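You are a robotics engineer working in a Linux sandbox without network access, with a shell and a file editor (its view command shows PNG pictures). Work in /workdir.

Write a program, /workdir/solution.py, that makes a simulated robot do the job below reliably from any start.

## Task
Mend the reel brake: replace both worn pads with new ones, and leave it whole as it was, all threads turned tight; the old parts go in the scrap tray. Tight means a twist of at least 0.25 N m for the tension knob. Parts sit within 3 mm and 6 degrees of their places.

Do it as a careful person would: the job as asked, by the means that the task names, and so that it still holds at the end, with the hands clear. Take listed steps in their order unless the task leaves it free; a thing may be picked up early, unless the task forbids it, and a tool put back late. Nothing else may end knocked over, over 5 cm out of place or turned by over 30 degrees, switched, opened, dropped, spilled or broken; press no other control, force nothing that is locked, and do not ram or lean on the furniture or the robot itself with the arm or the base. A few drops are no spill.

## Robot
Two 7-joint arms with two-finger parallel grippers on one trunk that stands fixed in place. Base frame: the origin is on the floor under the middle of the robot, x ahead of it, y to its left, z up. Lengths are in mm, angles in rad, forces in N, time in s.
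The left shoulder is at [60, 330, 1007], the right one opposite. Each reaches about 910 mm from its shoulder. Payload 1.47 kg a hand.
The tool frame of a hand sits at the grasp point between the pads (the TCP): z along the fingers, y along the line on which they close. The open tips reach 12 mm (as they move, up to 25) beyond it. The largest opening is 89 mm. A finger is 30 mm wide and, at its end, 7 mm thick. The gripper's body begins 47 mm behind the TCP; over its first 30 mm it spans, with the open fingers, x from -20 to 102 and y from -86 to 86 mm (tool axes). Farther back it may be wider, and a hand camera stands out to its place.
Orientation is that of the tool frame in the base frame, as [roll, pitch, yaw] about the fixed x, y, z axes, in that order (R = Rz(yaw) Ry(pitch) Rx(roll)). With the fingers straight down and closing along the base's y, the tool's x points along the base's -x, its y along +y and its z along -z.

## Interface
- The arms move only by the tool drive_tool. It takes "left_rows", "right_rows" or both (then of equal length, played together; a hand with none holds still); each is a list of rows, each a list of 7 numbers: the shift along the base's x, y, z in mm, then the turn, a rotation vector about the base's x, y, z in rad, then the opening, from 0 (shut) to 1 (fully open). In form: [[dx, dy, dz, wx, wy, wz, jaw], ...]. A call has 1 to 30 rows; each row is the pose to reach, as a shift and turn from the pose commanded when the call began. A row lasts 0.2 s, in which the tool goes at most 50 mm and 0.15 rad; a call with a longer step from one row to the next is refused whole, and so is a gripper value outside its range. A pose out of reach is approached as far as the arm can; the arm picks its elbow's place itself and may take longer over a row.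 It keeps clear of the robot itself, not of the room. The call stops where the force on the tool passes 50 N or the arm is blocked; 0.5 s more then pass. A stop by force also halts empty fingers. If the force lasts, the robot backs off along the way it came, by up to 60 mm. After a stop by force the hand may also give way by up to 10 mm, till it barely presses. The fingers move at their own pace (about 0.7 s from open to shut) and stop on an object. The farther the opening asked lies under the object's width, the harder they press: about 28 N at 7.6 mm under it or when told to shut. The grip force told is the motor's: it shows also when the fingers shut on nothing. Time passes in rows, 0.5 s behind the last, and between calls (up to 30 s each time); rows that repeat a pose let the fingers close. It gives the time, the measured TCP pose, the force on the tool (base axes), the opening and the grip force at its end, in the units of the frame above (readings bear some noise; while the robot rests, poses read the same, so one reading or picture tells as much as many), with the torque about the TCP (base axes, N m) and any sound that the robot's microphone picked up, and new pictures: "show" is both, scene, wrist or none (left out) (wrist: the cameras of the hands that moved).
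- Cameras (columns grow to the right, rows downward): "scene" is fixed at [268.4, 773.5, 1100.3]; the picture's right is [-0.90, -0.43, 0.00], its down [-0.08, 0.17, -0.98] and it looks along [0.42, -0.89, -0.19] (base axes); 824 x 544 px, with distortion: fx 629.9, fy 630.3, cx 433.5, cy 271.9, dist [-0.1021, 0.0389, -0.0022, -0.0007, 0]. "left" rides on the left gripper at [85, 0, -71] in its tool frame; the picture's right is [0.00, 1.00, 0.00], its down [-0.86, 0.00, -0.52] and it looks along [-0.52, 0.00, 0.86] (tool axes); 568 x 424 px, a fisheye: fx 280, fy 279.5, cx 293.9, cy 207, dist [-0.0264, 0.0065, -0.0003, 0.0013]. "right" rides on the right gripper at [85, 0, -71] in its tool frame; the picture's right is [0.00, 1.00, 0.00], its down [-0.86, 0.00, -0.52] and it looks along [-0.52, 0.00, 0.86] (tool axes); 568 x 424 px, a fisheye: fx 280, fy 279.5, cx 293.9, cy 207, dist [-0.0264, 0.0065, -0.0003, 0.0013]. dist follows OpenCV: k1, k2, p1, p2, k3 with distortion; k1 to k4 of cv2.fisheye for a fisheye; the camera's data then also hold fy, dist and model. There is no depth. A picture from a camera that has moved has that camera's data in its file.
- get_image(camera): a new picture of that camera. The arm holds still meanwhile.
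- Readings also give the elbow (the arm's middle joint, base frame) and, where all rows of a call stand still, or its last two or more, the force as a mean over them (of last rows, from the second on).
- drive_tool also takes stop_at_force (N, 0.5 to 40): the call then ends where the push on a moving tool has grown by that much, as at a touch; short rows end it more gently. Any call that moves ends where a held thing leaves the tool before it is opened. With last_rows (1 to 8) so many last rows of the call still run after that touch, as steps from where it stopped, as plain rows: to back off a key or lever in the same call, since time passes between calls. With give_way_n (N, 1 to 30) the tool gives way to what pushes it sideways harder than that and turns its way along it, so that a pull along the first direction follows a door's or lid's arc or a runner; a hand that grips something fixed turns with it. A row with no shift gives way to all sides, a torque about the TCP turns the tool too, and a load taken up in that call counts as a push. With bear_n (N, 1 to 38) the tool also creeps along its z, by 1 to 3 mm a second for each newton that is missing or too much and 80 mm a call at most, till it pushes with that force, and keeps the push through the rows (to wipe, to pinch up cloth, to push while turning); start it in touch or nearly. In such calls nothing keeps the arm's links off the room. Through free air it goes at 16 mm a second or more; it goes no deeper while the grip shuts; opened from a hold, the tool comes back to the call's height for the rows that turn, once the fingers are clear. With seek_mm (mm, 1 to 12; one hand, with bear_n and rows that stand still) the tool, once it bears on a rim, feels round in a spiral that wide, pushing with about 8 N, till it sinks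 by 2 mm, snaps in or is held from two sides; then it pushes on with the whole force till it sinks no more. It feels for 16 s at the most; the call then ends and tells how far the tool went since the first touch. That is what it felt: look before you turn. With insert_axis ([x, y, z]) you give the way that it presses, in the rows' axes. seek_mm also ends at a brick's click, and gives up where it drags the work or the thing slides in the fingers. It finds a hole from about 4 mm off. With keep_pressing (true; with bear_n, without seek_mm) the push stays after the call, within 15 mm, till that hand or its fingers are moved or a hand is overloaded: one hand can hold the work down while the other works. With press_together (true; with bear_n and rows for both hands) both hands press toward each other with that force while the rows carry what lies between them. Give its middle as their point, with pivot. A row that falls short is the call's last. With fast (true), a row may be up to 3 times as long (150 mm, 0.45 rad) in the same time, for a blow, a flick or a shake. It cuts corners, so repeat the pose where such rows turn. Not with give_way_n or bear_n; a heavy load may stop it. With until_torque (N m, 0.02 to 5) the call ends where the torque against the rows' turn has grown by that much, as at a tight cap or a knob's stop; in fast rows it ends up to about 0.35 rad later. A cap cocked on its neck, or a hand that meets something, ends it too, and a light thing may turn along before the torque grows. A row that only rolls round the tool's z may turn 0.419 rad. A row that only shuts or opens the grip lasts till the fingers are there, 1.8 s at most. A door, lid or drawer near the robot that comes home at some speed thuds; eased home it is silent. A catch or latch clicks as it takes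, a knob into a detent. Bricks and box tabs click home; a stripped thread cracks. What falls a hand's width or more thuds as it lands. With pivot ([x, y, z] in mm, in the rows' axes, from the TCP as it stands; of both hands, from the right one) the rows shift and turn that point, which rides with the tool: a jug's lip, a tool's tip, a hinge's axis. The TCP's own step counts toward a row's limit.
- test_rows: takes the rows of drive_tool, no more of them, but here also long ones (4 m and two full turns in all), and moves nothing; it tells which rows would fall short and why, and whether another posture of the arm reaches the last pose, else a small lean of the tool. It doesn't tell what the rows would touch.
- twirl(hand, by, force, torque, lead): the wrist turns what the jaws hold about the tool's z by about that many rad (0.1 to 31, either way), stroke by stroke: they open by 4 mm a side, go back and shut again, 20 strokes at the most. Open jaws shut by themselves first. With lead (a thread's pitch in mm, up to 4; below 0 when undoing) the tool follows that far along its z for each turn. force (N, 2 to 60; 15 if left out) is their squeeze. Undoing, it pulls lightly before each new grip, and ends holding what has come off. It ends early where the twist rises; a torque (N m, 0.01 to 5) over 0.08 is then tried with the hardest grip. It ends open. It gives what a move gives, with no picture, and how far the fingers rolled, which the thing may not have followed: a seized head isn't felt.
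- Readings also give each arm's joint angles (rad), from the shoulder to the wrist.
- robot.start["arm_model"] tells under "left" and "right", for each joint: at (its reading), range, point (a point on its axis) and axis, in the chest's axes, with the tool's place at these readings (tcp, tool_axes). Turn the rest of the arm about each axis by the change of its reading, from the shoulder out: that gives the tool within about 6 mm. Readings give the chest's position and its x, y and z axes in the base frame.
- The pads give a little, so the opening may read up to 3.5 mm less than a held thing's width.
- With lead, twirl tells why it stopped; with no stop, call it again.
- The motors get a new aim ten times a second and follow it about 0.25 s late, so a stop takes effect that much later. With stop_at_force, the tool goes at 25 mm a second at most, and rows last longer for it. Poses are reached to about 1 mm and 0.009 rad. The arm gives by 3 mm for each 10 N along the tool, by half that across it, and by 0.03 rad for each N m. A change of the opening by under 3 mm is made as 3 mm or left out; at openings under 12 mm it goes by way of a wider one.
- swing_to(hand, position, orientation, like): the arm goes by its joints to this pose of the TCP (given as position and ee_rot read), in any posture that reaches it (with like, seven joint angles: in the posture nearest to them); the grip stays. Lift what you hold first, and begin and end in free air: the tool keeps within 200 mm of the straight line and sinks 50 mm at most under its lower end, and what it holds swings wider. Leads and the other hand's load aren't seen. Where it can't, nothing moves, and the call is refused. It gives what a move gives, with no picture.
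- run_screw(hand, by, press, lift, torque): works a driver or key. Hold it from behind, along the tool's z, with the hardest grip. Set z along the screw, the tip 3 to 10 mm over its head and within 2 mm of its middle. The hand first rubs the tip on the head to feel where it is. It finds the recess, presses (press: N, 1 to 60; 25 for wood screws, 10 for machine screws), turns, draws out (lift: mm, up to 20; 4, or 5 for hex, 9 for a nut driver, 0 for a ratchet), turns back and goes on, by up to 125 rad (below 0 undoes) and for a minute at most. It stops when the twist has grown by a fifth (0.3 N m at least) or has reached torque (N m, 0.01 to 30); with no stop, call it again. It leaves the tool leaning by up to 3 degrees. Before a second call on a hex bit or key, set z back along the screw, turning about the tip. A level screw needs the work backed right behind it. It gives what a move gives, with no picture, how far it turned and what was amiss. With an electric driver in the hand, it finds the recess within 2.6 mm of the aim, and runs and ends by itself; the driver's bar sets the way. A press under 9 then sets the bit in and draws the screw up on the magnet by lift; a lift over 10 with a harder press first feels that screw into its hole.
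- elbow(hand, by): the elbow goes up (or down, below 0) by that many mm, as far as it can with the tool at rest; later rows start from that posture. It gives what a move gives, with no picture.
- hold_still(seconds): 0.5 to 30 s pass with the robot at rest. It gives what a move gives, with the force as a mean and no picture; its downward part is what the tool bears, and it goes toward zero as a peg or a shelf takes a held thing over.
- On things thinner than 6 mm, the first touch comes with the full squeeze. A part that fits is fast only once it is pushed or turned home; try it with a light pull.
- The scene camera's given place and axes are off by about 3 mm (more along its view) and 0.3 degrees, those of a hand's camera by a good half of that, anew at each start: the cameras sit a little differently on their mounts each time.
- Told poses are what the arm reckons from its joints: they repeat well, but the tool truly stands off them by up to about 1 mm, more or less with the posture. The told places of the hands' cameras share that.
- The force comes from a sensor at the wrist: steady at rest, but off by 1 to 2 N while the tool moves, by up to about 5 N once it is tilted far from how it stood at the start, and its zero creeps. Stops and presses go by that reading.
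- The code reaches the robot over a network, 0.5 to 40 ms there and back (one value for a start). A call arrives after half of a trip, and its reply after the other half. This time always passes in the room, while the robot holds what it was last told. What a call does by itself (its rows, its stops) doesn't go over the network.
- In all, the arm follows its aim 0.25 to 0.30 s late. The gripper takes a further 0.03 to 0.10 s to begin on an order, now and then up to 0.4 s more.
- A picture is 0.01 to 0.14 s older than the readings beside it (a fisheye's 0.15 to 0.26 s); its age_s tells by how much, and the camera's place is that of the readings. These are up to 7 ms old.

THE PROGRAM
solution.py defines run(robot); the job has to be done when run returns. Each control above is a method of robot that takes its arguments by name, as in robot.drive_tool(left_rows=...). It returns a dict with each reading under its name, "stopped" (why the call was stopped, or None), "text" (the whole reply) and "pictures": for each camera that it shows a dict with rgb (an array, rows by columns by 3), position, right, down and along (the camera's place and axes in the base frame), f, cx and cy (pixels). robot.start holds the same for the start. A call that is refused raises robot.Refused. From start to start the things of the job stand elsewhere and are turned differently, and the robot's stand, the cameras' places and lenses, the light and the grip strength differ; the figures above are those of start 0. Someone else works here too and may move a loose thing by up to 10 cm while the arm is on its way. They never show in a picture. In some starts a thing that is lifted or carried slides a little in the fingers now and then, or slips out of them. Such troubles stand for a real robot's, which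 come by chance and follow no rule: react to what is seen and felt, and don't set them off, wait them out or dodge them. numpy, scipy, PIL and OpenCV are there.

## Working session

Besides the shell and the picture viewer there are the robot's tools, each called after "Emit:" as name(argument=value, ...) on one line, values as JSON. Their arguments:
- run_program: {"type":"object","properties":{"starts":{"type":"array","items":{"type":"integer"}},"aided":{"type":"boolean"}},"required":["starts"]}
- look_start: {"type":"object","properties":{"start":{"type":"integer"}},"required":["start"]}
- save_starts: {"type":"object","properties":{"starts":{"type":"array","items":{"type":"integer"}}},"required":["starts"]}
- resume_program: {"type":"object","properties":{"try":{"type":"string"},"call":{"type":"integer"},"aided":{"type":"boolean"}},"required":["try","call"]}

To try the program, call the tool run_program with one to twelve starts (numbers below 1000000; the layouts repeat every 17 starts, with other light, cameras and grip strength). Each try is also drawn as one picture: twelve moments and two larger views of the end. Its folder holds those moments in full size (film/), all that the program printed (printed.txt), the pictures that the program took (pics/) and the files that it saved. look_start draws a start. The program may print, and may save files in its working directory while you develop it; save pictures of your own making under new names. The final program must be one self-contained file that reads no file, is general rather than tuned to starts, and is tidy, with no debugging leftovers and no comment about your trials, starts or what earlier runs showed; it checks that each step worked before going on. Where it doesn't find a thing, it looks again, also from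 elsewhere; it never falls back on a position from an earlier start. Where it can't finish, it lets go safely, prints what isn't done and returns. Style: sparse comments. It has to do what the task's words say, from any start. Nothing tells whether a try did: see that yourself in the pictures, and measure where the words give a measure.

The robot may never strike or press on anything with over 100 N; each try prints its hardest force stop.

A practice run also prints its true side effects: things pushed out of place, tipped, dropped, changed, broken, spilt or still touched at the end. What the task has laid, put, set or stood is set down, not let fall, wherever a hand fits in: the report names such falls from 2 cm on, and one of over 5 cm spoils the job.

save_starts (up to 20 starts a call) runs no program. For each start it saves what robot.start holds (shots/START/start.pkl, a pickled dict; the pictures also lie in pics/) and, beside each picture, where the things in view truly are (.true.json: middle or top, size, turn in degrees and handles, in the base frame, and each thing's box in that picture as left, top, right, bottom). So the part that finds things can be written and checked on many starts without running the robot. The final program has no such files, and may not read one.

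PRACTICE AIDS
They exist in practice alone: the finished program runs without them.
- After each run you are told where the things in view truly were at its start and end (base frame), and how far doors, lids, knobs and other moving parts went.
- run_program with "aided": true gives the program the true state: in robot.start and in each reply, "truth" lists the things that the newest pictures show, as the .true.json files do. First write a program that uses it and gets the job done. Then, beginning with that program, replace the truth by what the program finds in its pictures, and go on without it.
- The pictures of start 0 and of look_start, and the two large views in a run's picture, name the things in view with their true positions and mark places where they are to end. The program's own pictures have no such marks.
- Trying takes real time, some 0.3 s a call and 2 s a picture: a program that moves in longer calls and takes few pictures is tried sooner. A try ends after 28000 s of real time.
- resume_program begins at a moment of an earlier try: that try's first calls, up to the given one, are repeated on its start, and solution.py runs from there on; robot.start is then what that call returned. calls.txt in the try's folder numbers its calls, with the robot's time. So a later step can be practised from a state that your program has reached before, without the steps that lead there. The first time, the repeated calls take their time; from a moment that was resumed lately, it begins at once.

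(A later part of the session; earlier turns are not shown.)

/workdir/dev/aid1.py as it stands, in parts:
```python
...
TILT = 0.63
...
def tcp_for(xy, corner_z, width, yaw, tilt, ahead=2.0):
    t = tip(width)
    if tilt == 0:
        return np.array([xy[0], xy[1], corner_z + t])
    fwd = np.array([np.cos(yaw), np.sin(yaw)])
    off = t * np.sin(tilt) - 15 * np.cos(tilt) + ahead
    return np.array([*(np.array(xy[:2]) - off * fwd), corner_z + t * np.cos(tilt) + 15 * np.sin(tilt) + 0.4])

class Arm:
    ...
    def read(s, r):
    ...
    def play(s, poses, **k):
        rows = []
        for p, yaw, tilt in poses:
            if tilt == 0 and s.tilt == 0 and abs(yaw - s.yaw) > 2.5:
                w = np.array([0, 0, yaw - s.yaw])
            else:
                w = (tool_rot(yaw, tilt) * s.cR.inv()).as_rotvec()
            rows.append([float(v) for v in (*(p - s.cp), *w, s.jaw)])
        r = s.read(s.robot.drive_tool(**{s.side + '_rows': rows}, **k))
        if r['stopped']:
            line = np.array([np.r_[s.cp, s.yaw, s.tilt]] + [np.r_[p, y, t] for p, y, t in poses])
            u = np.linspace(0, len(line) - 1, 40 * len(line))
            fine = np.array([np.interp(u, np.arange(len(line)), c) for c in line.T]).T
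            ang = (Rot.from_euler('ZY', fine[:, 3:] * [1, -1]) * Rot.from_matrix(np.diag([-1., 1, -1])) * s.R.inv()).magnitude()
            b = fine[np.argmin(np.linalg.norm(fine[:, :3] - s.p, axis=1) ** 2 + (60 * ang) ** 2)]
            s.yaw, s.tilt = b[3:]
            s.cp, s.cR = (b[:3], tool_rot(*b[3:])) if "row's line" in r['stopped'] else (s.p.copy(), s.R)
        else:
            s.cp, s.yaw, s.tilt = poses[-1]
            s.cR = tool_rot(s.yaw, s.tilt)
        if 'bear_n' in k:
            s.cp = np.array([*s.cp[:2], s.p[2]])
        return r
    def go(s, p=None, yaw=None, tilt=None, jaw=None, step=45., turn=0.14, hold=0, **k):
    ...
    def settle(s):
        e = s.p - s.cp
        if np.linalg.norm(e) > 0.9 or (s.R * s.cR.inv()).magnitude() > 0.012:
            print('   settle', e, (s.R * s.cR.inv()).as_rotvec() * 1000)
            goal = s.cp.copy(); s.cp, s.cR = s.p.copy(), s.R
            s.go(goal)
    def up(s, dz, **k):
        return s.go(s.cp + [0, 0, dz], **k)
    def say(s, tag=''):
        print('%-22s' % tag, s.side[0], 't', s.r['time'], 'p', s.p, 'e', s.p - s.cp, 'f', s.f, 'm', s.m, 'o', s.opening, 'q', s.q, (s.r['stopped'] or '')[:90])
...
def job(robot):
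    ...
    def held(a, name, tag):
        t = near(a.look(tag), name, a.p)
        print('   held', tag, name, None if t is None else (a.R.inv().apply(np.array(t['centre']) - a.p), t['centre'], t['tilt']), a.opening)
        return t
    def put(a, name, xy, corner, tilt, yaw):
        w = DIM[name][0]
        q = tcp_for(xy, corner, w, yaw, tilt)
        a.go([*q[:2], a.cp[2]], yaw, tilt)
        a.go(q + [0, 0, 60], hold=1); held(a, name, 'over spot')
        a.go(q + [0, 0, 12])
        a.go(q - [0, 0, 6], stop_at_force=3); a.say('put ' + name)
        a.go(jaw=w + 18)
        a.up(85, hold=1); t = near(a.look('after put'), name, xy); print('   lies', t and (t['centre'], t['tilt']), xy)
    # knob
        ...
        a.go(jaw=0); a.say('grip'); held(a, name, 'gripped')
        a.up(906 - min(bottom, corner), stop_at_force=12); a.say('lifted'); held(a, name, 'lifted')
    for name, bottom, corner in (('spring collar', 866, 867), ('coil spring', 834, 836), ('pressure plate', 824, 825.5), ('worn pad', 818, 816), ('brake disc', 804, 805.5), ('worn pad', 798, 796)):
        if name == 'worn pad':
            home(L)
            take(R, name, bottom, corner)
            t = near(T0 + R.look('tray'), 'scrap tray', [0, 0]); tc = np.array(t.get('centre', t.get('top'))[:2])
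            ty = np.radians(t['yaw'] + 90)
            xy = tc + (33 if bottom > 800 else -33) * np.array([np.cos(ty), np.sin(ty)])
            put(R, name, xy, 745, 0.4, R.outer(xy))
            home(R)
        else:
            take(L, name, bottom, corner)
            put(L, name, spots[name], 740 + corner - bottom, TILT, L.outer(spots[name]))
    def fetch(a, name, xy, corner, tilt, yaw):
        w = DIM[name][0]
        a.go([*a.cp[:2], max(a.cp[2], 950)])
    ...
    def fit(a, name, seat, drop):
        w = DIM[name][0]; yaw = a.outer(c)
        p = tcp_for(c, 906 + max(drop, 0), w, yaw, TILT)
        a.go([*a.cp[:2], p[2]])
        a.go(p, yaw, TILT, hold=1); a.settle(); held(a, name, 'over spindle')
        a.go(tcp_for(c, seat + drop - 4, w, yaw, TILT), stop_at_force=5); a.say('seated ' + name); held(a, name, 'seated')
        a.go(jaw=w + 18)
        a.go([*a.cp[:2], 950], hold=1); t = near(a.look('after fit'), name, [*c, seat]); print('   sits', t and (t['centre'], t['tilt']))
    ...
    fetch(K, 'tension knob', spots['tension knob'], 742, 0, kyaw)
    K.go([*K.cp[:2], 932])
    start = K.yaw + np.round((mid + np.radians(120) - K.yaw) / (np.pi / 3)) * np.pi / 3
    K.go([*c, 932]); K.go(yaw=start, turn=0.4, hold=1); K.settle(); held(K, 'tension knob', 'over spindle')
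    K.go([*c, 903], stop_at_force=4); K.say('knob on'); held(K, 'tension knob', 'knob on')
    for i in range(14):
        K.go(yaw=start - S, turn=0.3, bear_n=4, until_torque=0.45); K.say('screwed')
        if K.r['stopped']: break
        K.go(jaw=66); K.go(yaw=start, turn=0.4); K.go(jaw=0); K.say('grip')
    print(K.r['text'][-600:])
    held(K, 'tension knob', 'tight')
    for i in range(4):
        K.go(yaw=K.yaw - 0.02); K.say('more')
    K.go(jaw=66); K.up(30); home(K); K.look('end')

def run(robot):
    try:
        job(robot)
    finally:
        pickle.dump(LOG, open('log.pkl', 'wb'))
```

```bash
cd /workdir; cut -c1-175 runs/010_start5/printed.txt | grep -v '^turned' | sed -n '62,175p' | grep -v '^grip\|held around\|held raised\|settle' | sed 's/ q \[[^]]*\]//; s/array//'
```

```text
at worn pad            r t 215.9 p [629.7  77.  842.4] e [-0.11 -0.5  -0.16] f [1.1 0.3 0.5] m [-0.05  0.19  0.13] o 74.2 
   held gripped worn pad (([10.15, -0.12, 19.21]), [630.0, 80.0, 821.0], 0) 55.4
lifted                 r t 221.8 p [629.5  77.1 932.5] e [-0.31 -0.4  -0.06] f [1.  0.3 0.5] m [-0.06  0.18  0.1 ] o 55.4 
   held lifted worn pad (([ 9.49, -0.22, 19.69]), [630.0, 81.0, 911.0], 0) 55.4
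   held over spot worn pad (([ 9.45,  0.  , 19.46]), [639.0, -230.0, 809.0], 13) 55.4
put worn pad           r t 227.8 p [ 640.7 -230.   769.8] e [ 0.75 -1.25  0.03] f [ 1.1 -0.3  0.4] m [0.03 0.19 0.07] o 55.4 stop
!!! MOVED scrap tray [ 607. -221.  755.] {'name': 'scrap tray', 'centre': [611.0, -222.0, 755.0], 'size': [120.0, 170.0, 30.0], 'yaw': -110.0, 'tilt': 0, 'foot_top_z': [740.0,
   lies ([642.0, -232.0, 747.0], 0) [ 638.2  -231.74]
at brake disc          l t 238.1 p [629.2  84.3 833. ] e [0.07 1.33 0.14] f [ 0.4 -2.  -0.9] m [0.18 0.01 0.  ] o 68.0 
   held gripped brake disc (([ 9.64, -0.32, 20.34]), [630.0, 80.0, 811.0], 0) 48.2
lifted                 l t 244.7 p [629.5  84.  935.2] e [0.37 1.03 0.34] f [-0.1 -2.  -3.1] m [ 0.17 -0.05  0.03] o 48.2 
   held lifted brake disc (([ 9.95, -0.65, 20.24]), [630.0, 80.0, 913.0], 0) 48.2
   held over spot brake disc (([ 9.73,  0.06, 20.03]), [506.0, 481.0, 807.0], 0) 48.2
put brake disc         l t 252.8 p [502.9 482.5 769. ] e [ 0.54  0.89 -0.01] f [ 0.  -0.9 -0.4] m [ 0.18 -0.04  0.1 ] o 48.2 stop
   lies ([506.0, 480.0, 747.0], 0) [505. 480.]
at worn pad            r t 262.9 p [629.4  77.3 822.3] e [-0.41 -0.2  -0.26] f [1.1 0.7 0.8] m [-0.13  0.2   0.12] o 73.4 
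   held gripped worn pad (([10.43, -0.43, 18.88]), [630.0, 80.0, 801.0], 0) 55.4
lifted                 r t 269.6 p [629.9  77.4 932.3] e [ 0.09 -0.1  -0.26] f [1.1 0.1 0.8] m [-0.07  0.2   0.12] o 55.4 
   held lifted worn pad (([10.45,  0.06, 18.74]), [630.0, 80.0, 911.0], 0) 55.4
   held over spot worn pad (([ 9.67, -0.59, 19.25]), [577.0, -209.0, 809.0], 13) 55.4
put worn pad           r t 275.6 p [ 577.7 -208.7  769.9] e [ 0.33 -1.53 -0.1 ] f [0.5 0.  1.6] m [-0.03  0.2   0.07] o 55.4 stop
!!! MOVED scrap tray [ 611. -222.  755.] {'name': 'scrap tray', 'centre': [605.0, -220.0, 755.0], 'size': [120.0, 170.0, 30.0], 'yaw': -110.0, 'tilt': 0, 'foot_top_z': [740.0,
   lies ([572.0, -209.0, 747.0], 0) [ 575.8  -210.26]
at brake pad           l t 287.7 p [530.5 171.7 777.3] e [-0.59  0.36  0.74] f [ 0.6 -2.1 -0.9] m [0.2  0.02 0.01] o 74.2 
   held gripped brake pad (([10.91,  0.36, 20.12]), [532.0, 169.0, 755.0], 0) 54.4
   held over spindle brake pad (([10.51, -0.09, 19.8 ]), [630.0, 79.0, 911.0], 0) 54.4
seated brake pad       l t 298.7 p [629.5  82.5 823.6] e [0.21 0.09 0.02] f [ 0.5 -2.3 -0.3] m [0.21 0.   0.02] o 54.4 stopped in row 3 
   held seated brake pad (([11.22, -0.34, 19.78]), [630.0, 80.0, 801.0], 0) 54.4
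   sits ([630.0, 80.0, 801.0], 0)
at brake disc          l t 308.0 p [503.7 482.1 768.8] e [ 0.34  0.49 -0.06] f [ 0.3 -1.5 -0.8] m [ 0.14 -0.03  0.1 ] o 68.4 
   held gripped brake disc (([ 9.82, -0.32, 19.43]), [506.0, 480.0, 747.0], 0) 48.2
   held over spindle brake disc (([ 9.2 , -0.14, 19.39]), [630.0, 79.0, 913.0], 0) 48.2
seated brake disc      l t 320.8 p [629.2  83.6 832.1] e [ 0.07  0.63 -0.09] f [ 0.6 -1.4 -1.4] m [ 0.12  0.02 -0.02] o 48.2 stopped in 
   held seated brake disc (([ 9.4 , -0.32, 19.24]), [630.0, 80.0, 811.0], 0) 48.2
   sits ([630.0, 80.0, 811.0], 0)
at brake pad           l t 328.8 p [611.2 221.4 776.9] e [0.4  0.2  0.34] f [ 0.4 -1.8 -1.1] m [ 0.15 -0.01  0.04] o 74.2 
   held gripped brake pad (([11.36, -0.4 , 19.06]), [611.0, 219.0, 755.0], 0) 56.2
   held over spindle brake pad (([11.54, -0.51, 19.3 ]), [629.0, 80.0, 910.0], 0) 56.2
seated brake pad       l t 340.8 p [629.6  82.2 842.8] e [ 0.31 -0.21  0.1 ] f [ 0.7 -2.  -0.4] m [ 0.19  0.03 -0.03] o 56.2 stopped in 
   held seated brake pad (([11.05, -0.25, 18.93]), [630.0, 80.0, 821.0], 0) 56.2
   sits ([630.0, 80.0, 821.0], 0)
at pressure plate      l t 351.0 p [593.9 486.2 769. ] e [ 0.47 -0.52  0.14] f [ 0.1 -1.6 -0.3] m [ 0.2  -0.01  0.1 ] o 67.7 
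   held gripped pressure plate (([12.99, -0.44, 20.6 ]), [595.0, 485.0, 745.0], 0) 48.2
   held over spindle pressure plate (([13.22, -0.83, 20.55]), [629.0, 83.0, 911.0], 0) 48.2
seated pressure plate  l t 362.7 p [630.   84.5 902.7] e [0.87 1.53 0.36] f [ 0.7 -1.5 -2.2] m [ 0.12  0.04 -0.03] o 48.2 stopped in row
   held seated pressure plate (([12.72, -0.42, 20.05]), [630.0, 83.0, 879.0], 1) 48.2
   sits ([630.0, 80.0, 829.0], 0)
at coil spring         l t 372.1 p [656.8 407.7 770.9] e [-0.04 -0.24  0.36] f [ 0.4 -1.6 -0.6] m [0.18 0.   0.06] o 46.1 
   held gripped coil spring (([ 5.38,  0.39, 14.51]), [660.0, 405.0, 756.0], 0) 27.4
   held over spindle coil spring (([ 6.03, -0.23, 14.3 ]), [630.0, 80.0, 921.0], 0) 27.4
seated coil spring     l t 383.8 p [629.5  83.6 864.5] e [ 0.71 -0.54  0.13] f [ 0.7 -1.9 -1. ] m [ 0.18  0.04 -0.01] o 27.4 stopped in 
   held seated coil spring (([ 5.66, -0.55, 13.82]), [630.0, 80.0, 850.0], 0) 27.4
   sits ([630.0, 80.0, 850.0], 0)
at spring collar       l t 394.4 p [730.5 442.1 770.3] e [-0.52 -0.47  0.29] f [ 0.4 -1.7 -0.5] m [0.2  0.01 0.08] o 56.5 
   held gripped spring collar (([11.8 , -0.74, 22.93]), [733.0, 439.0, 745.0], 0) 36.7
   held over spindle spring collar (([12.14, -0.77, 23.44]), [629.0, 79.0, 910.0], 0) 36.7
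seated spring collar   l t 403.9 p [629.4  83.7 896.6] e [ 0.5  -0.07  0.13] f [ 0.3 -1.9 -0.6] m [0.16 0.01 0.01] o 36.7 stopped in row
   held seated spring collar (([12.01, -0.4 , 22.91]), [630.0, 80.0, 871.0], 0) 36.7
   sits ([630.0, 80.0, 870.0], 0)
at tension knob        l t 412.7 p [460.9 398.3 765.8] e [-0.1  -0.7   0.57] f [ 0.  -0.3 -0.1] m [0.05 0.01 0.01] o 61.6 
   held gripped tension knob (([ 0.35,  0.59, 14.8 ]), [461.0, 399.0, 751.0], 0) 43.9
   held over spindle tension knob (([ 0.85,  0.74, 14.3 ]), [630.0, 80.0, 917.0], 0) 43.9
knob on                l t 423.2 p [629.3  79.7 910.5] e [-0.7  -0.3   0.16] f [-0.5 -0.1 -0.2] m [ 0.04 -0.03 -0.01] o 43.9 stop
   held knob on tension knob (([ 0.51,  0.57, 14.5 ]), [630.0, 80.0, 896.0], 0) 43.9
screwed                l t 426.6 p [630.6  80.7 909.5] e [0.6 0.7 0. ] f [2.1 0.  1.8] m [0.04 0.07 0.  ] o 43.9 
screwed                l t 435.5 p [630.3  80.8 906.1] e [0.3 0.8 0. ] f [1.1 1.  3.8] m [0.06 0.1  0.05] o 43.9 
screwed                l t 444.8 p [630.2  80.7 902.6] e [0.2 0.7 0. ] f [0.8 0.6 2.4] m [0.04 0.08 0.03] o 43.9 
screwed                l t 453.7 p [630.5  80.6 899.3] e [0.5 0.6 0. ] f [-0.2  0.9  3.8] m [0.06 0.16 0.03] o 43.9 
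screwed                l t 462.9 p [630.6  80.8 895.3] e [0.6 0.8 0. ] f [0.1 1.1 3.3] m [0.04 0.15 0.06] o 43.9 
screwed                l t 472.6 p [631.   81.  890.9] e [1. 1. 0.] f [ 3.  -0.7  3.1] m [0.05 0.11 0.04] o 43.9 
screwed                l t 482.7 p [630.2  80.7 885.5] e [0.2 0.7 0. ] f [1.6 0.7 2.7] m [-0.17 -0.07  0.02] o 43.9 
screwed                l t 492.4 p [630.3  80.6 882.2] e [0.3 0.6 0. ] f [-0.1  0.2  2.8] m [-0.01 -0.03  0.05] o 43.6 
screwed                l t 502.2 p [630.5  80.7 878.6] e [0. 0. 0.] f [-2.1  3.1  2. ] m [-0.28  0.11 -0.01] o 43.6 stopped in ro
99]
```

```bash
cd /workdir; cat > dev/lm.py <<'EOF'
import sys, pickle, numpy as np
from PIL import Image, ImageDraw
# usage: lm.py run tags|indices [cols] [scale] [crop]
L=pickle.load(open(f'/workdir/runs/{sys.argv[1]}/log.pkl','rb'))
sel=sys.argv[2].split(',')
idx=[i for i,e in enumerate(L) if e['tag'] in sel or str(i) in sel]
cols=int(sys.argv[3]) if len(sys.argv)>3 else 4
sc=float(sys.argv[4]) if len(sys.argv)>4 else 0.75
ims=[]
for i in idx:
    im=Image.fromarray(np.asarray(L[i]['pic']['rgb'],np.uint8))
    if len(sys.argv)>5: im=im.crop(tuple(map(int,sys.argv[5].split(','))))
    im=im.resize((int(im.width*sc),int(im.height*sc)),Image.LANCZOS)
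    ImageDraw.Draw(im).text((3,3),f"{i} {L[i]['side']} {L[i]['tag']}",fill=(255,255,0)); ims.append(im)
w,h=ims[0].size; cols=min(cols,len(ims))
M=Image.new('RGB',(w*cols,h*((len(ims)+cols-1)//cols)))
for k,im in enumerate(ims): M.paste(im,((k%cols)*w,(k//cols)*h))
M.save('/workdir/pics/z.png'); print(len(L),idx)
EOF
python3 dev/lm.py 010_start5 "survey,home,calib,over knob,tray" 4 0.75
```

```text
100 [0, 1, 2, 3, 4, 5, 6, 7, 8, 9, 10, 11, 12, 36, 47]
```

View /workdir/pics/z.png

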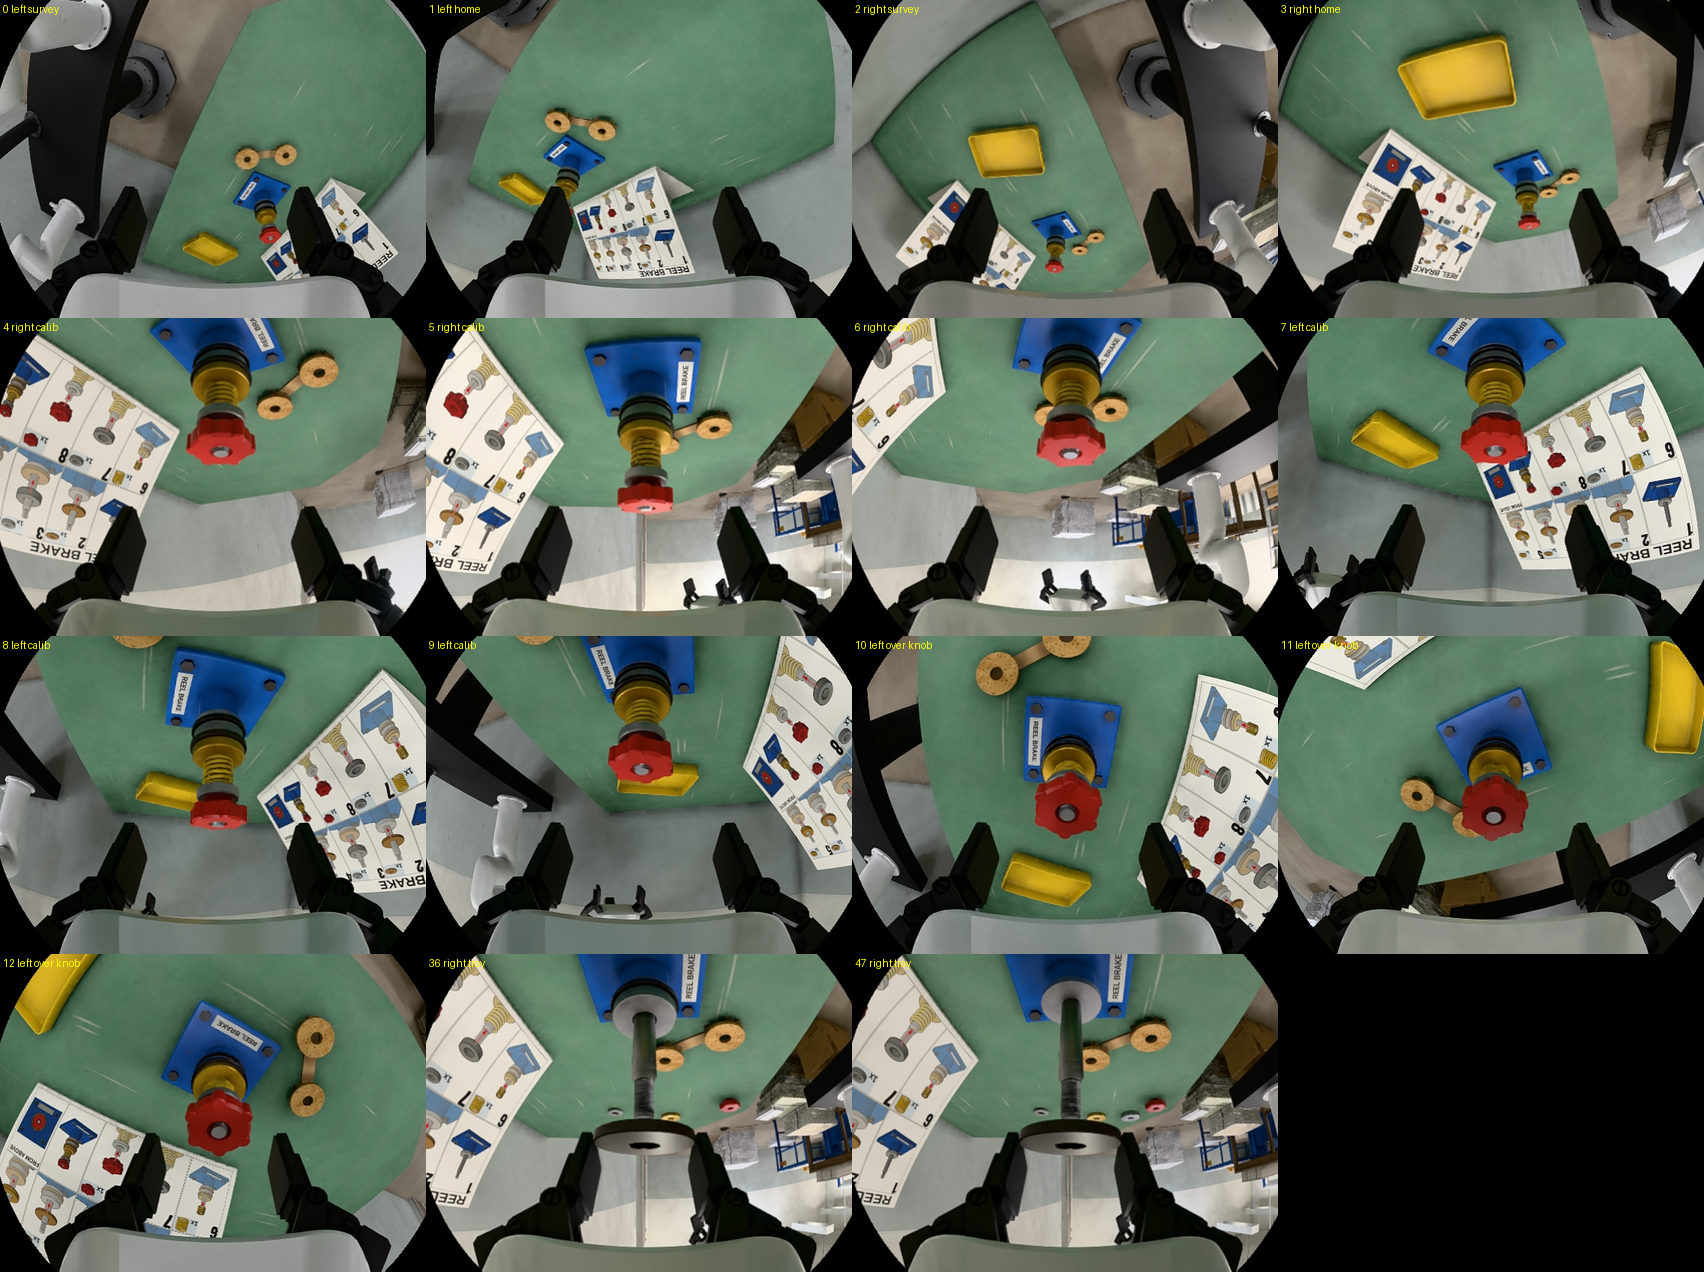

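```bash
cd /workdir; python3 - <<'EOF'
import pickle
L=pickle.load(open('/workdir/runs/010_start5/log.pkl','rb'))
print([(i,e['tag']) for i,e in enumerate(L) if i>48])
EOF
python3 dev/lm.py 010_start5 "39,50,51,53,54,55,65,68,72,73,74,75" 4 1.1 90,0,490,330
```

```text
[(49, 'after put'), (50, 'before pick'), (51, 'around'), (52, 'gripped'), (53, 'raised'), (54, 'over spindle'), (55, 'seated'), (56, 'after fit'), (57, 'before pick'), (58, 'around'), (59, 'gripped'), (60, 'raised'), (61, 'over spindle'), (62, 'seated'), (63, 'after fit'), (64, 'before pick'), (65, 'around'), (66, 'gripped'), (67, 'raised'), (68, 'over spindle'), (69, 'seated'), (70, 'after fit'), (71, 'before pick'), (72, 'around'), (73, 'gripped'), (74, 'raised'), (75, 'over spindle'), (76, 'seated'), (77, 'after fit'), (78, 'before pick'), (79, 'around'), (80, 'gripped'), (81, 'raised'), (82, 'over spindle'), (83, 'seated'), (84, 'after fit'), (85, 'before pick'), (86, 'around'), (87, 'gripped'), (88, 'raised'), (89, 'over spindle'), (90, 'seated'), (91, 'after fit'), (92, 'before pick'), (93, 'around'), (94, 'gripped'), (95, 'raised'), (96, 'over spindle'), (97, 'knob on'), (98, 'tight'), (99, 'end')]
100 [39, 50, 51, 53, 54, 55, 65, 68, 72, 73, 74, 75]
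```

View /workdir/pics/z.png

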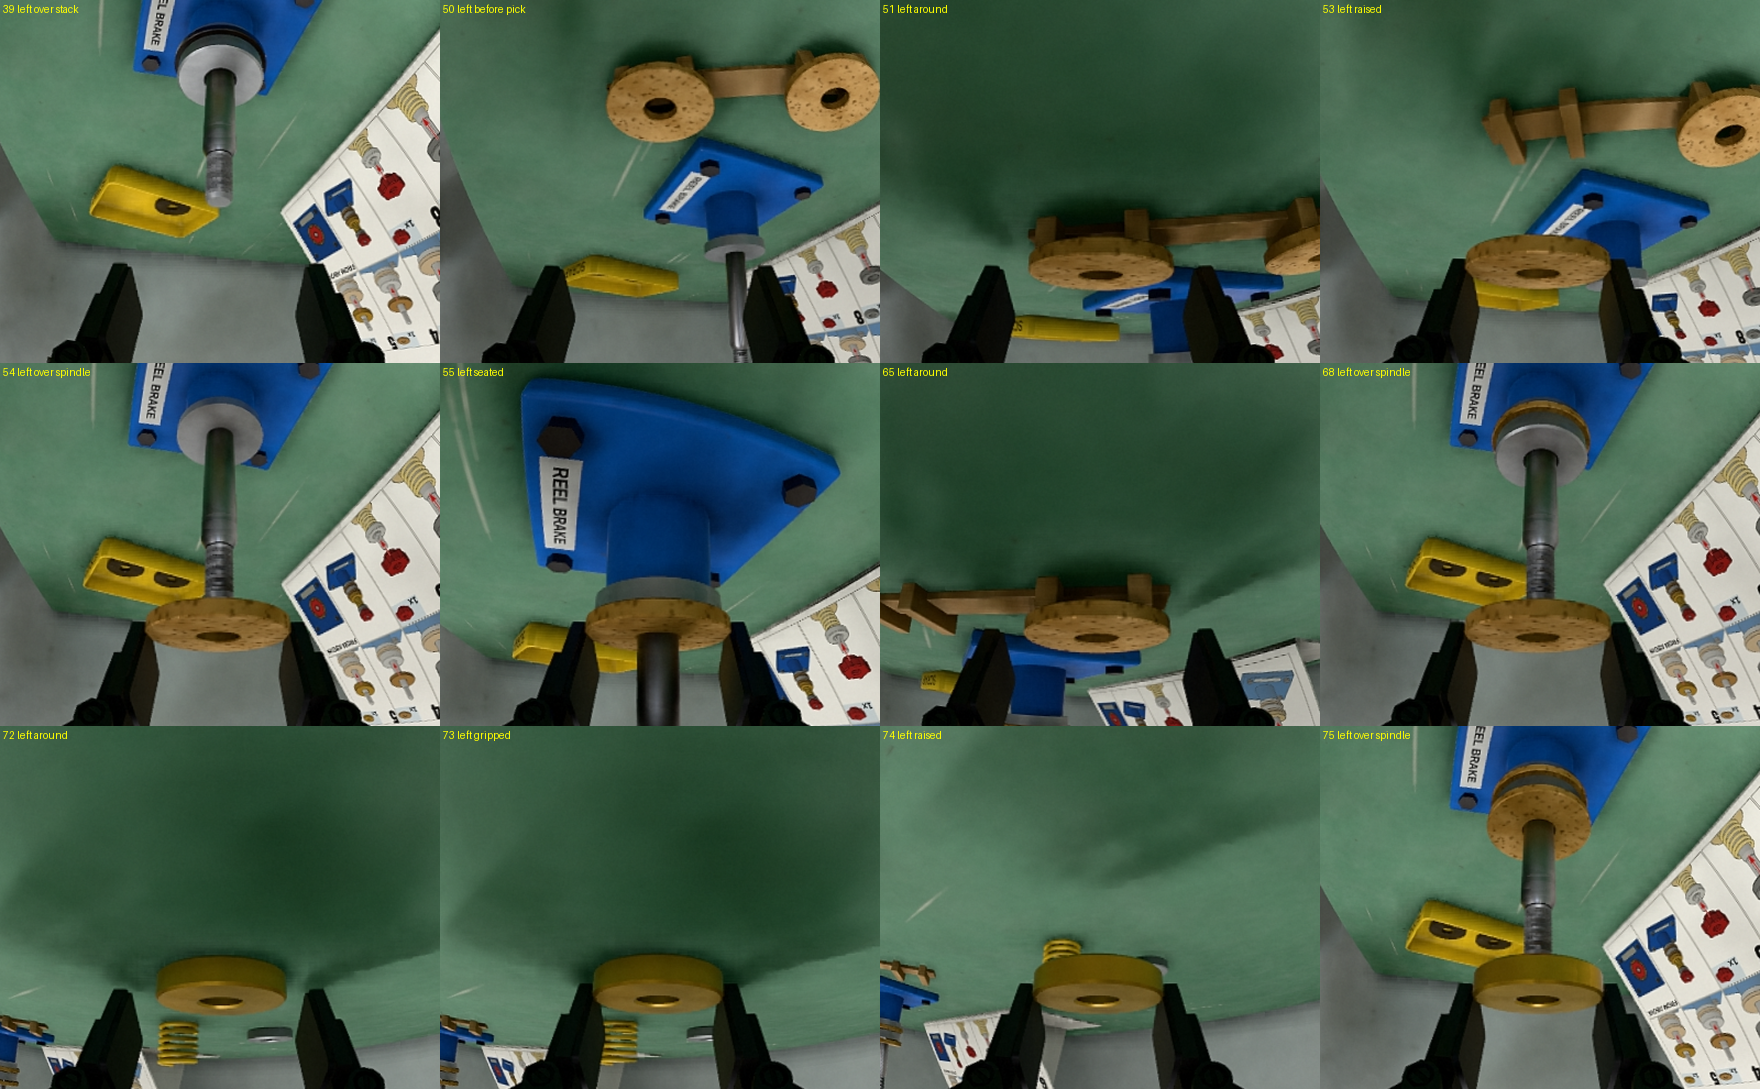

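```bash
cd /workdir; python3 - <<'EOF'
s=open('dev/aid1.py').read()
s=s.replace("""        a.go(p, yaw, TILT, hold=1); a.settle(); held(a, name, 'over spindle')
        a.go(tcp_for(c, seat + drop - 4, w, yaw, TILT), stop_at_force=5); a.say('seated ' + name); held(a, name, 'seated')
""","""        a.go(p, yaw, TILT, hold=1); t = held(a, name, 'over spindle')
        for k in range(3):
            if t is None or a.opening < 10: raise RuntimeError('lost ' + name)
            if np.linalg.norm(t['centre'][:2] - c) > 0.5: a.go(a.cp + [*(c - t['centre'][:2]), 0])
            a.go([*a.cp[:2], tcp_for(c, seat + drop - 4, w, yaw, TILT)[2]], stop_at_force=5); a.say('seated ' + name); t = held(a, name, 'seated')
            if t is None or t['foot_top_z'][0] < seat + 4: break
            print('!!! CAUGHT'); a.up(3)
""")
s=s.replace("""        K.go(jaw=66); K.go(yaw=start, turn=0.4); K.go(jaw=0); K.say('grip')""","""        z = K.p[2]
        K.go(jaw=66); K.go(yaw=start, turn=0.4); K.cp[2] = K.p[2]; K.go([*K.cp[:2], z]); K.go(jaw=0); K.say('grip')""")
s=s.replace("""        a.go(jaw=w + 18)
        a.up(85""","""        a.go(jaw=w + 10)
        a.up(85""")
s=s.replace("(33 if bottom > 800 else -33)","(30 if bottom > 800 else -30)")
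s=s.replace("""    finally:
""","""    except Exception as e:
        import traceback; print('!!! FAILED', traceback.format_exc()[-400:])
        for c in ('left', 'right', 'scene'):
            print(robot.get_image(camera=c)['truth'])
    finally:
""")
s=s.replace("""        if r['stopped']:
            line""","""        if r['stopped'] and 'as much as was asked' not in r['stopped']: print('!!! STOP', r['time'], r['stopped'])
        if 'heard' in r['text'] or 'sound' in r['text']: print('!!! SOUND', r['time'], [l for l in r['text'].split('\\n') if 'heard' in l or 'sound' in l])
        if r['stopped']:
            line""")
open('dev/aid1.py','w').write(s)
EOF
cp dev/aid1.py solution.py
```

```text
(no output)
```

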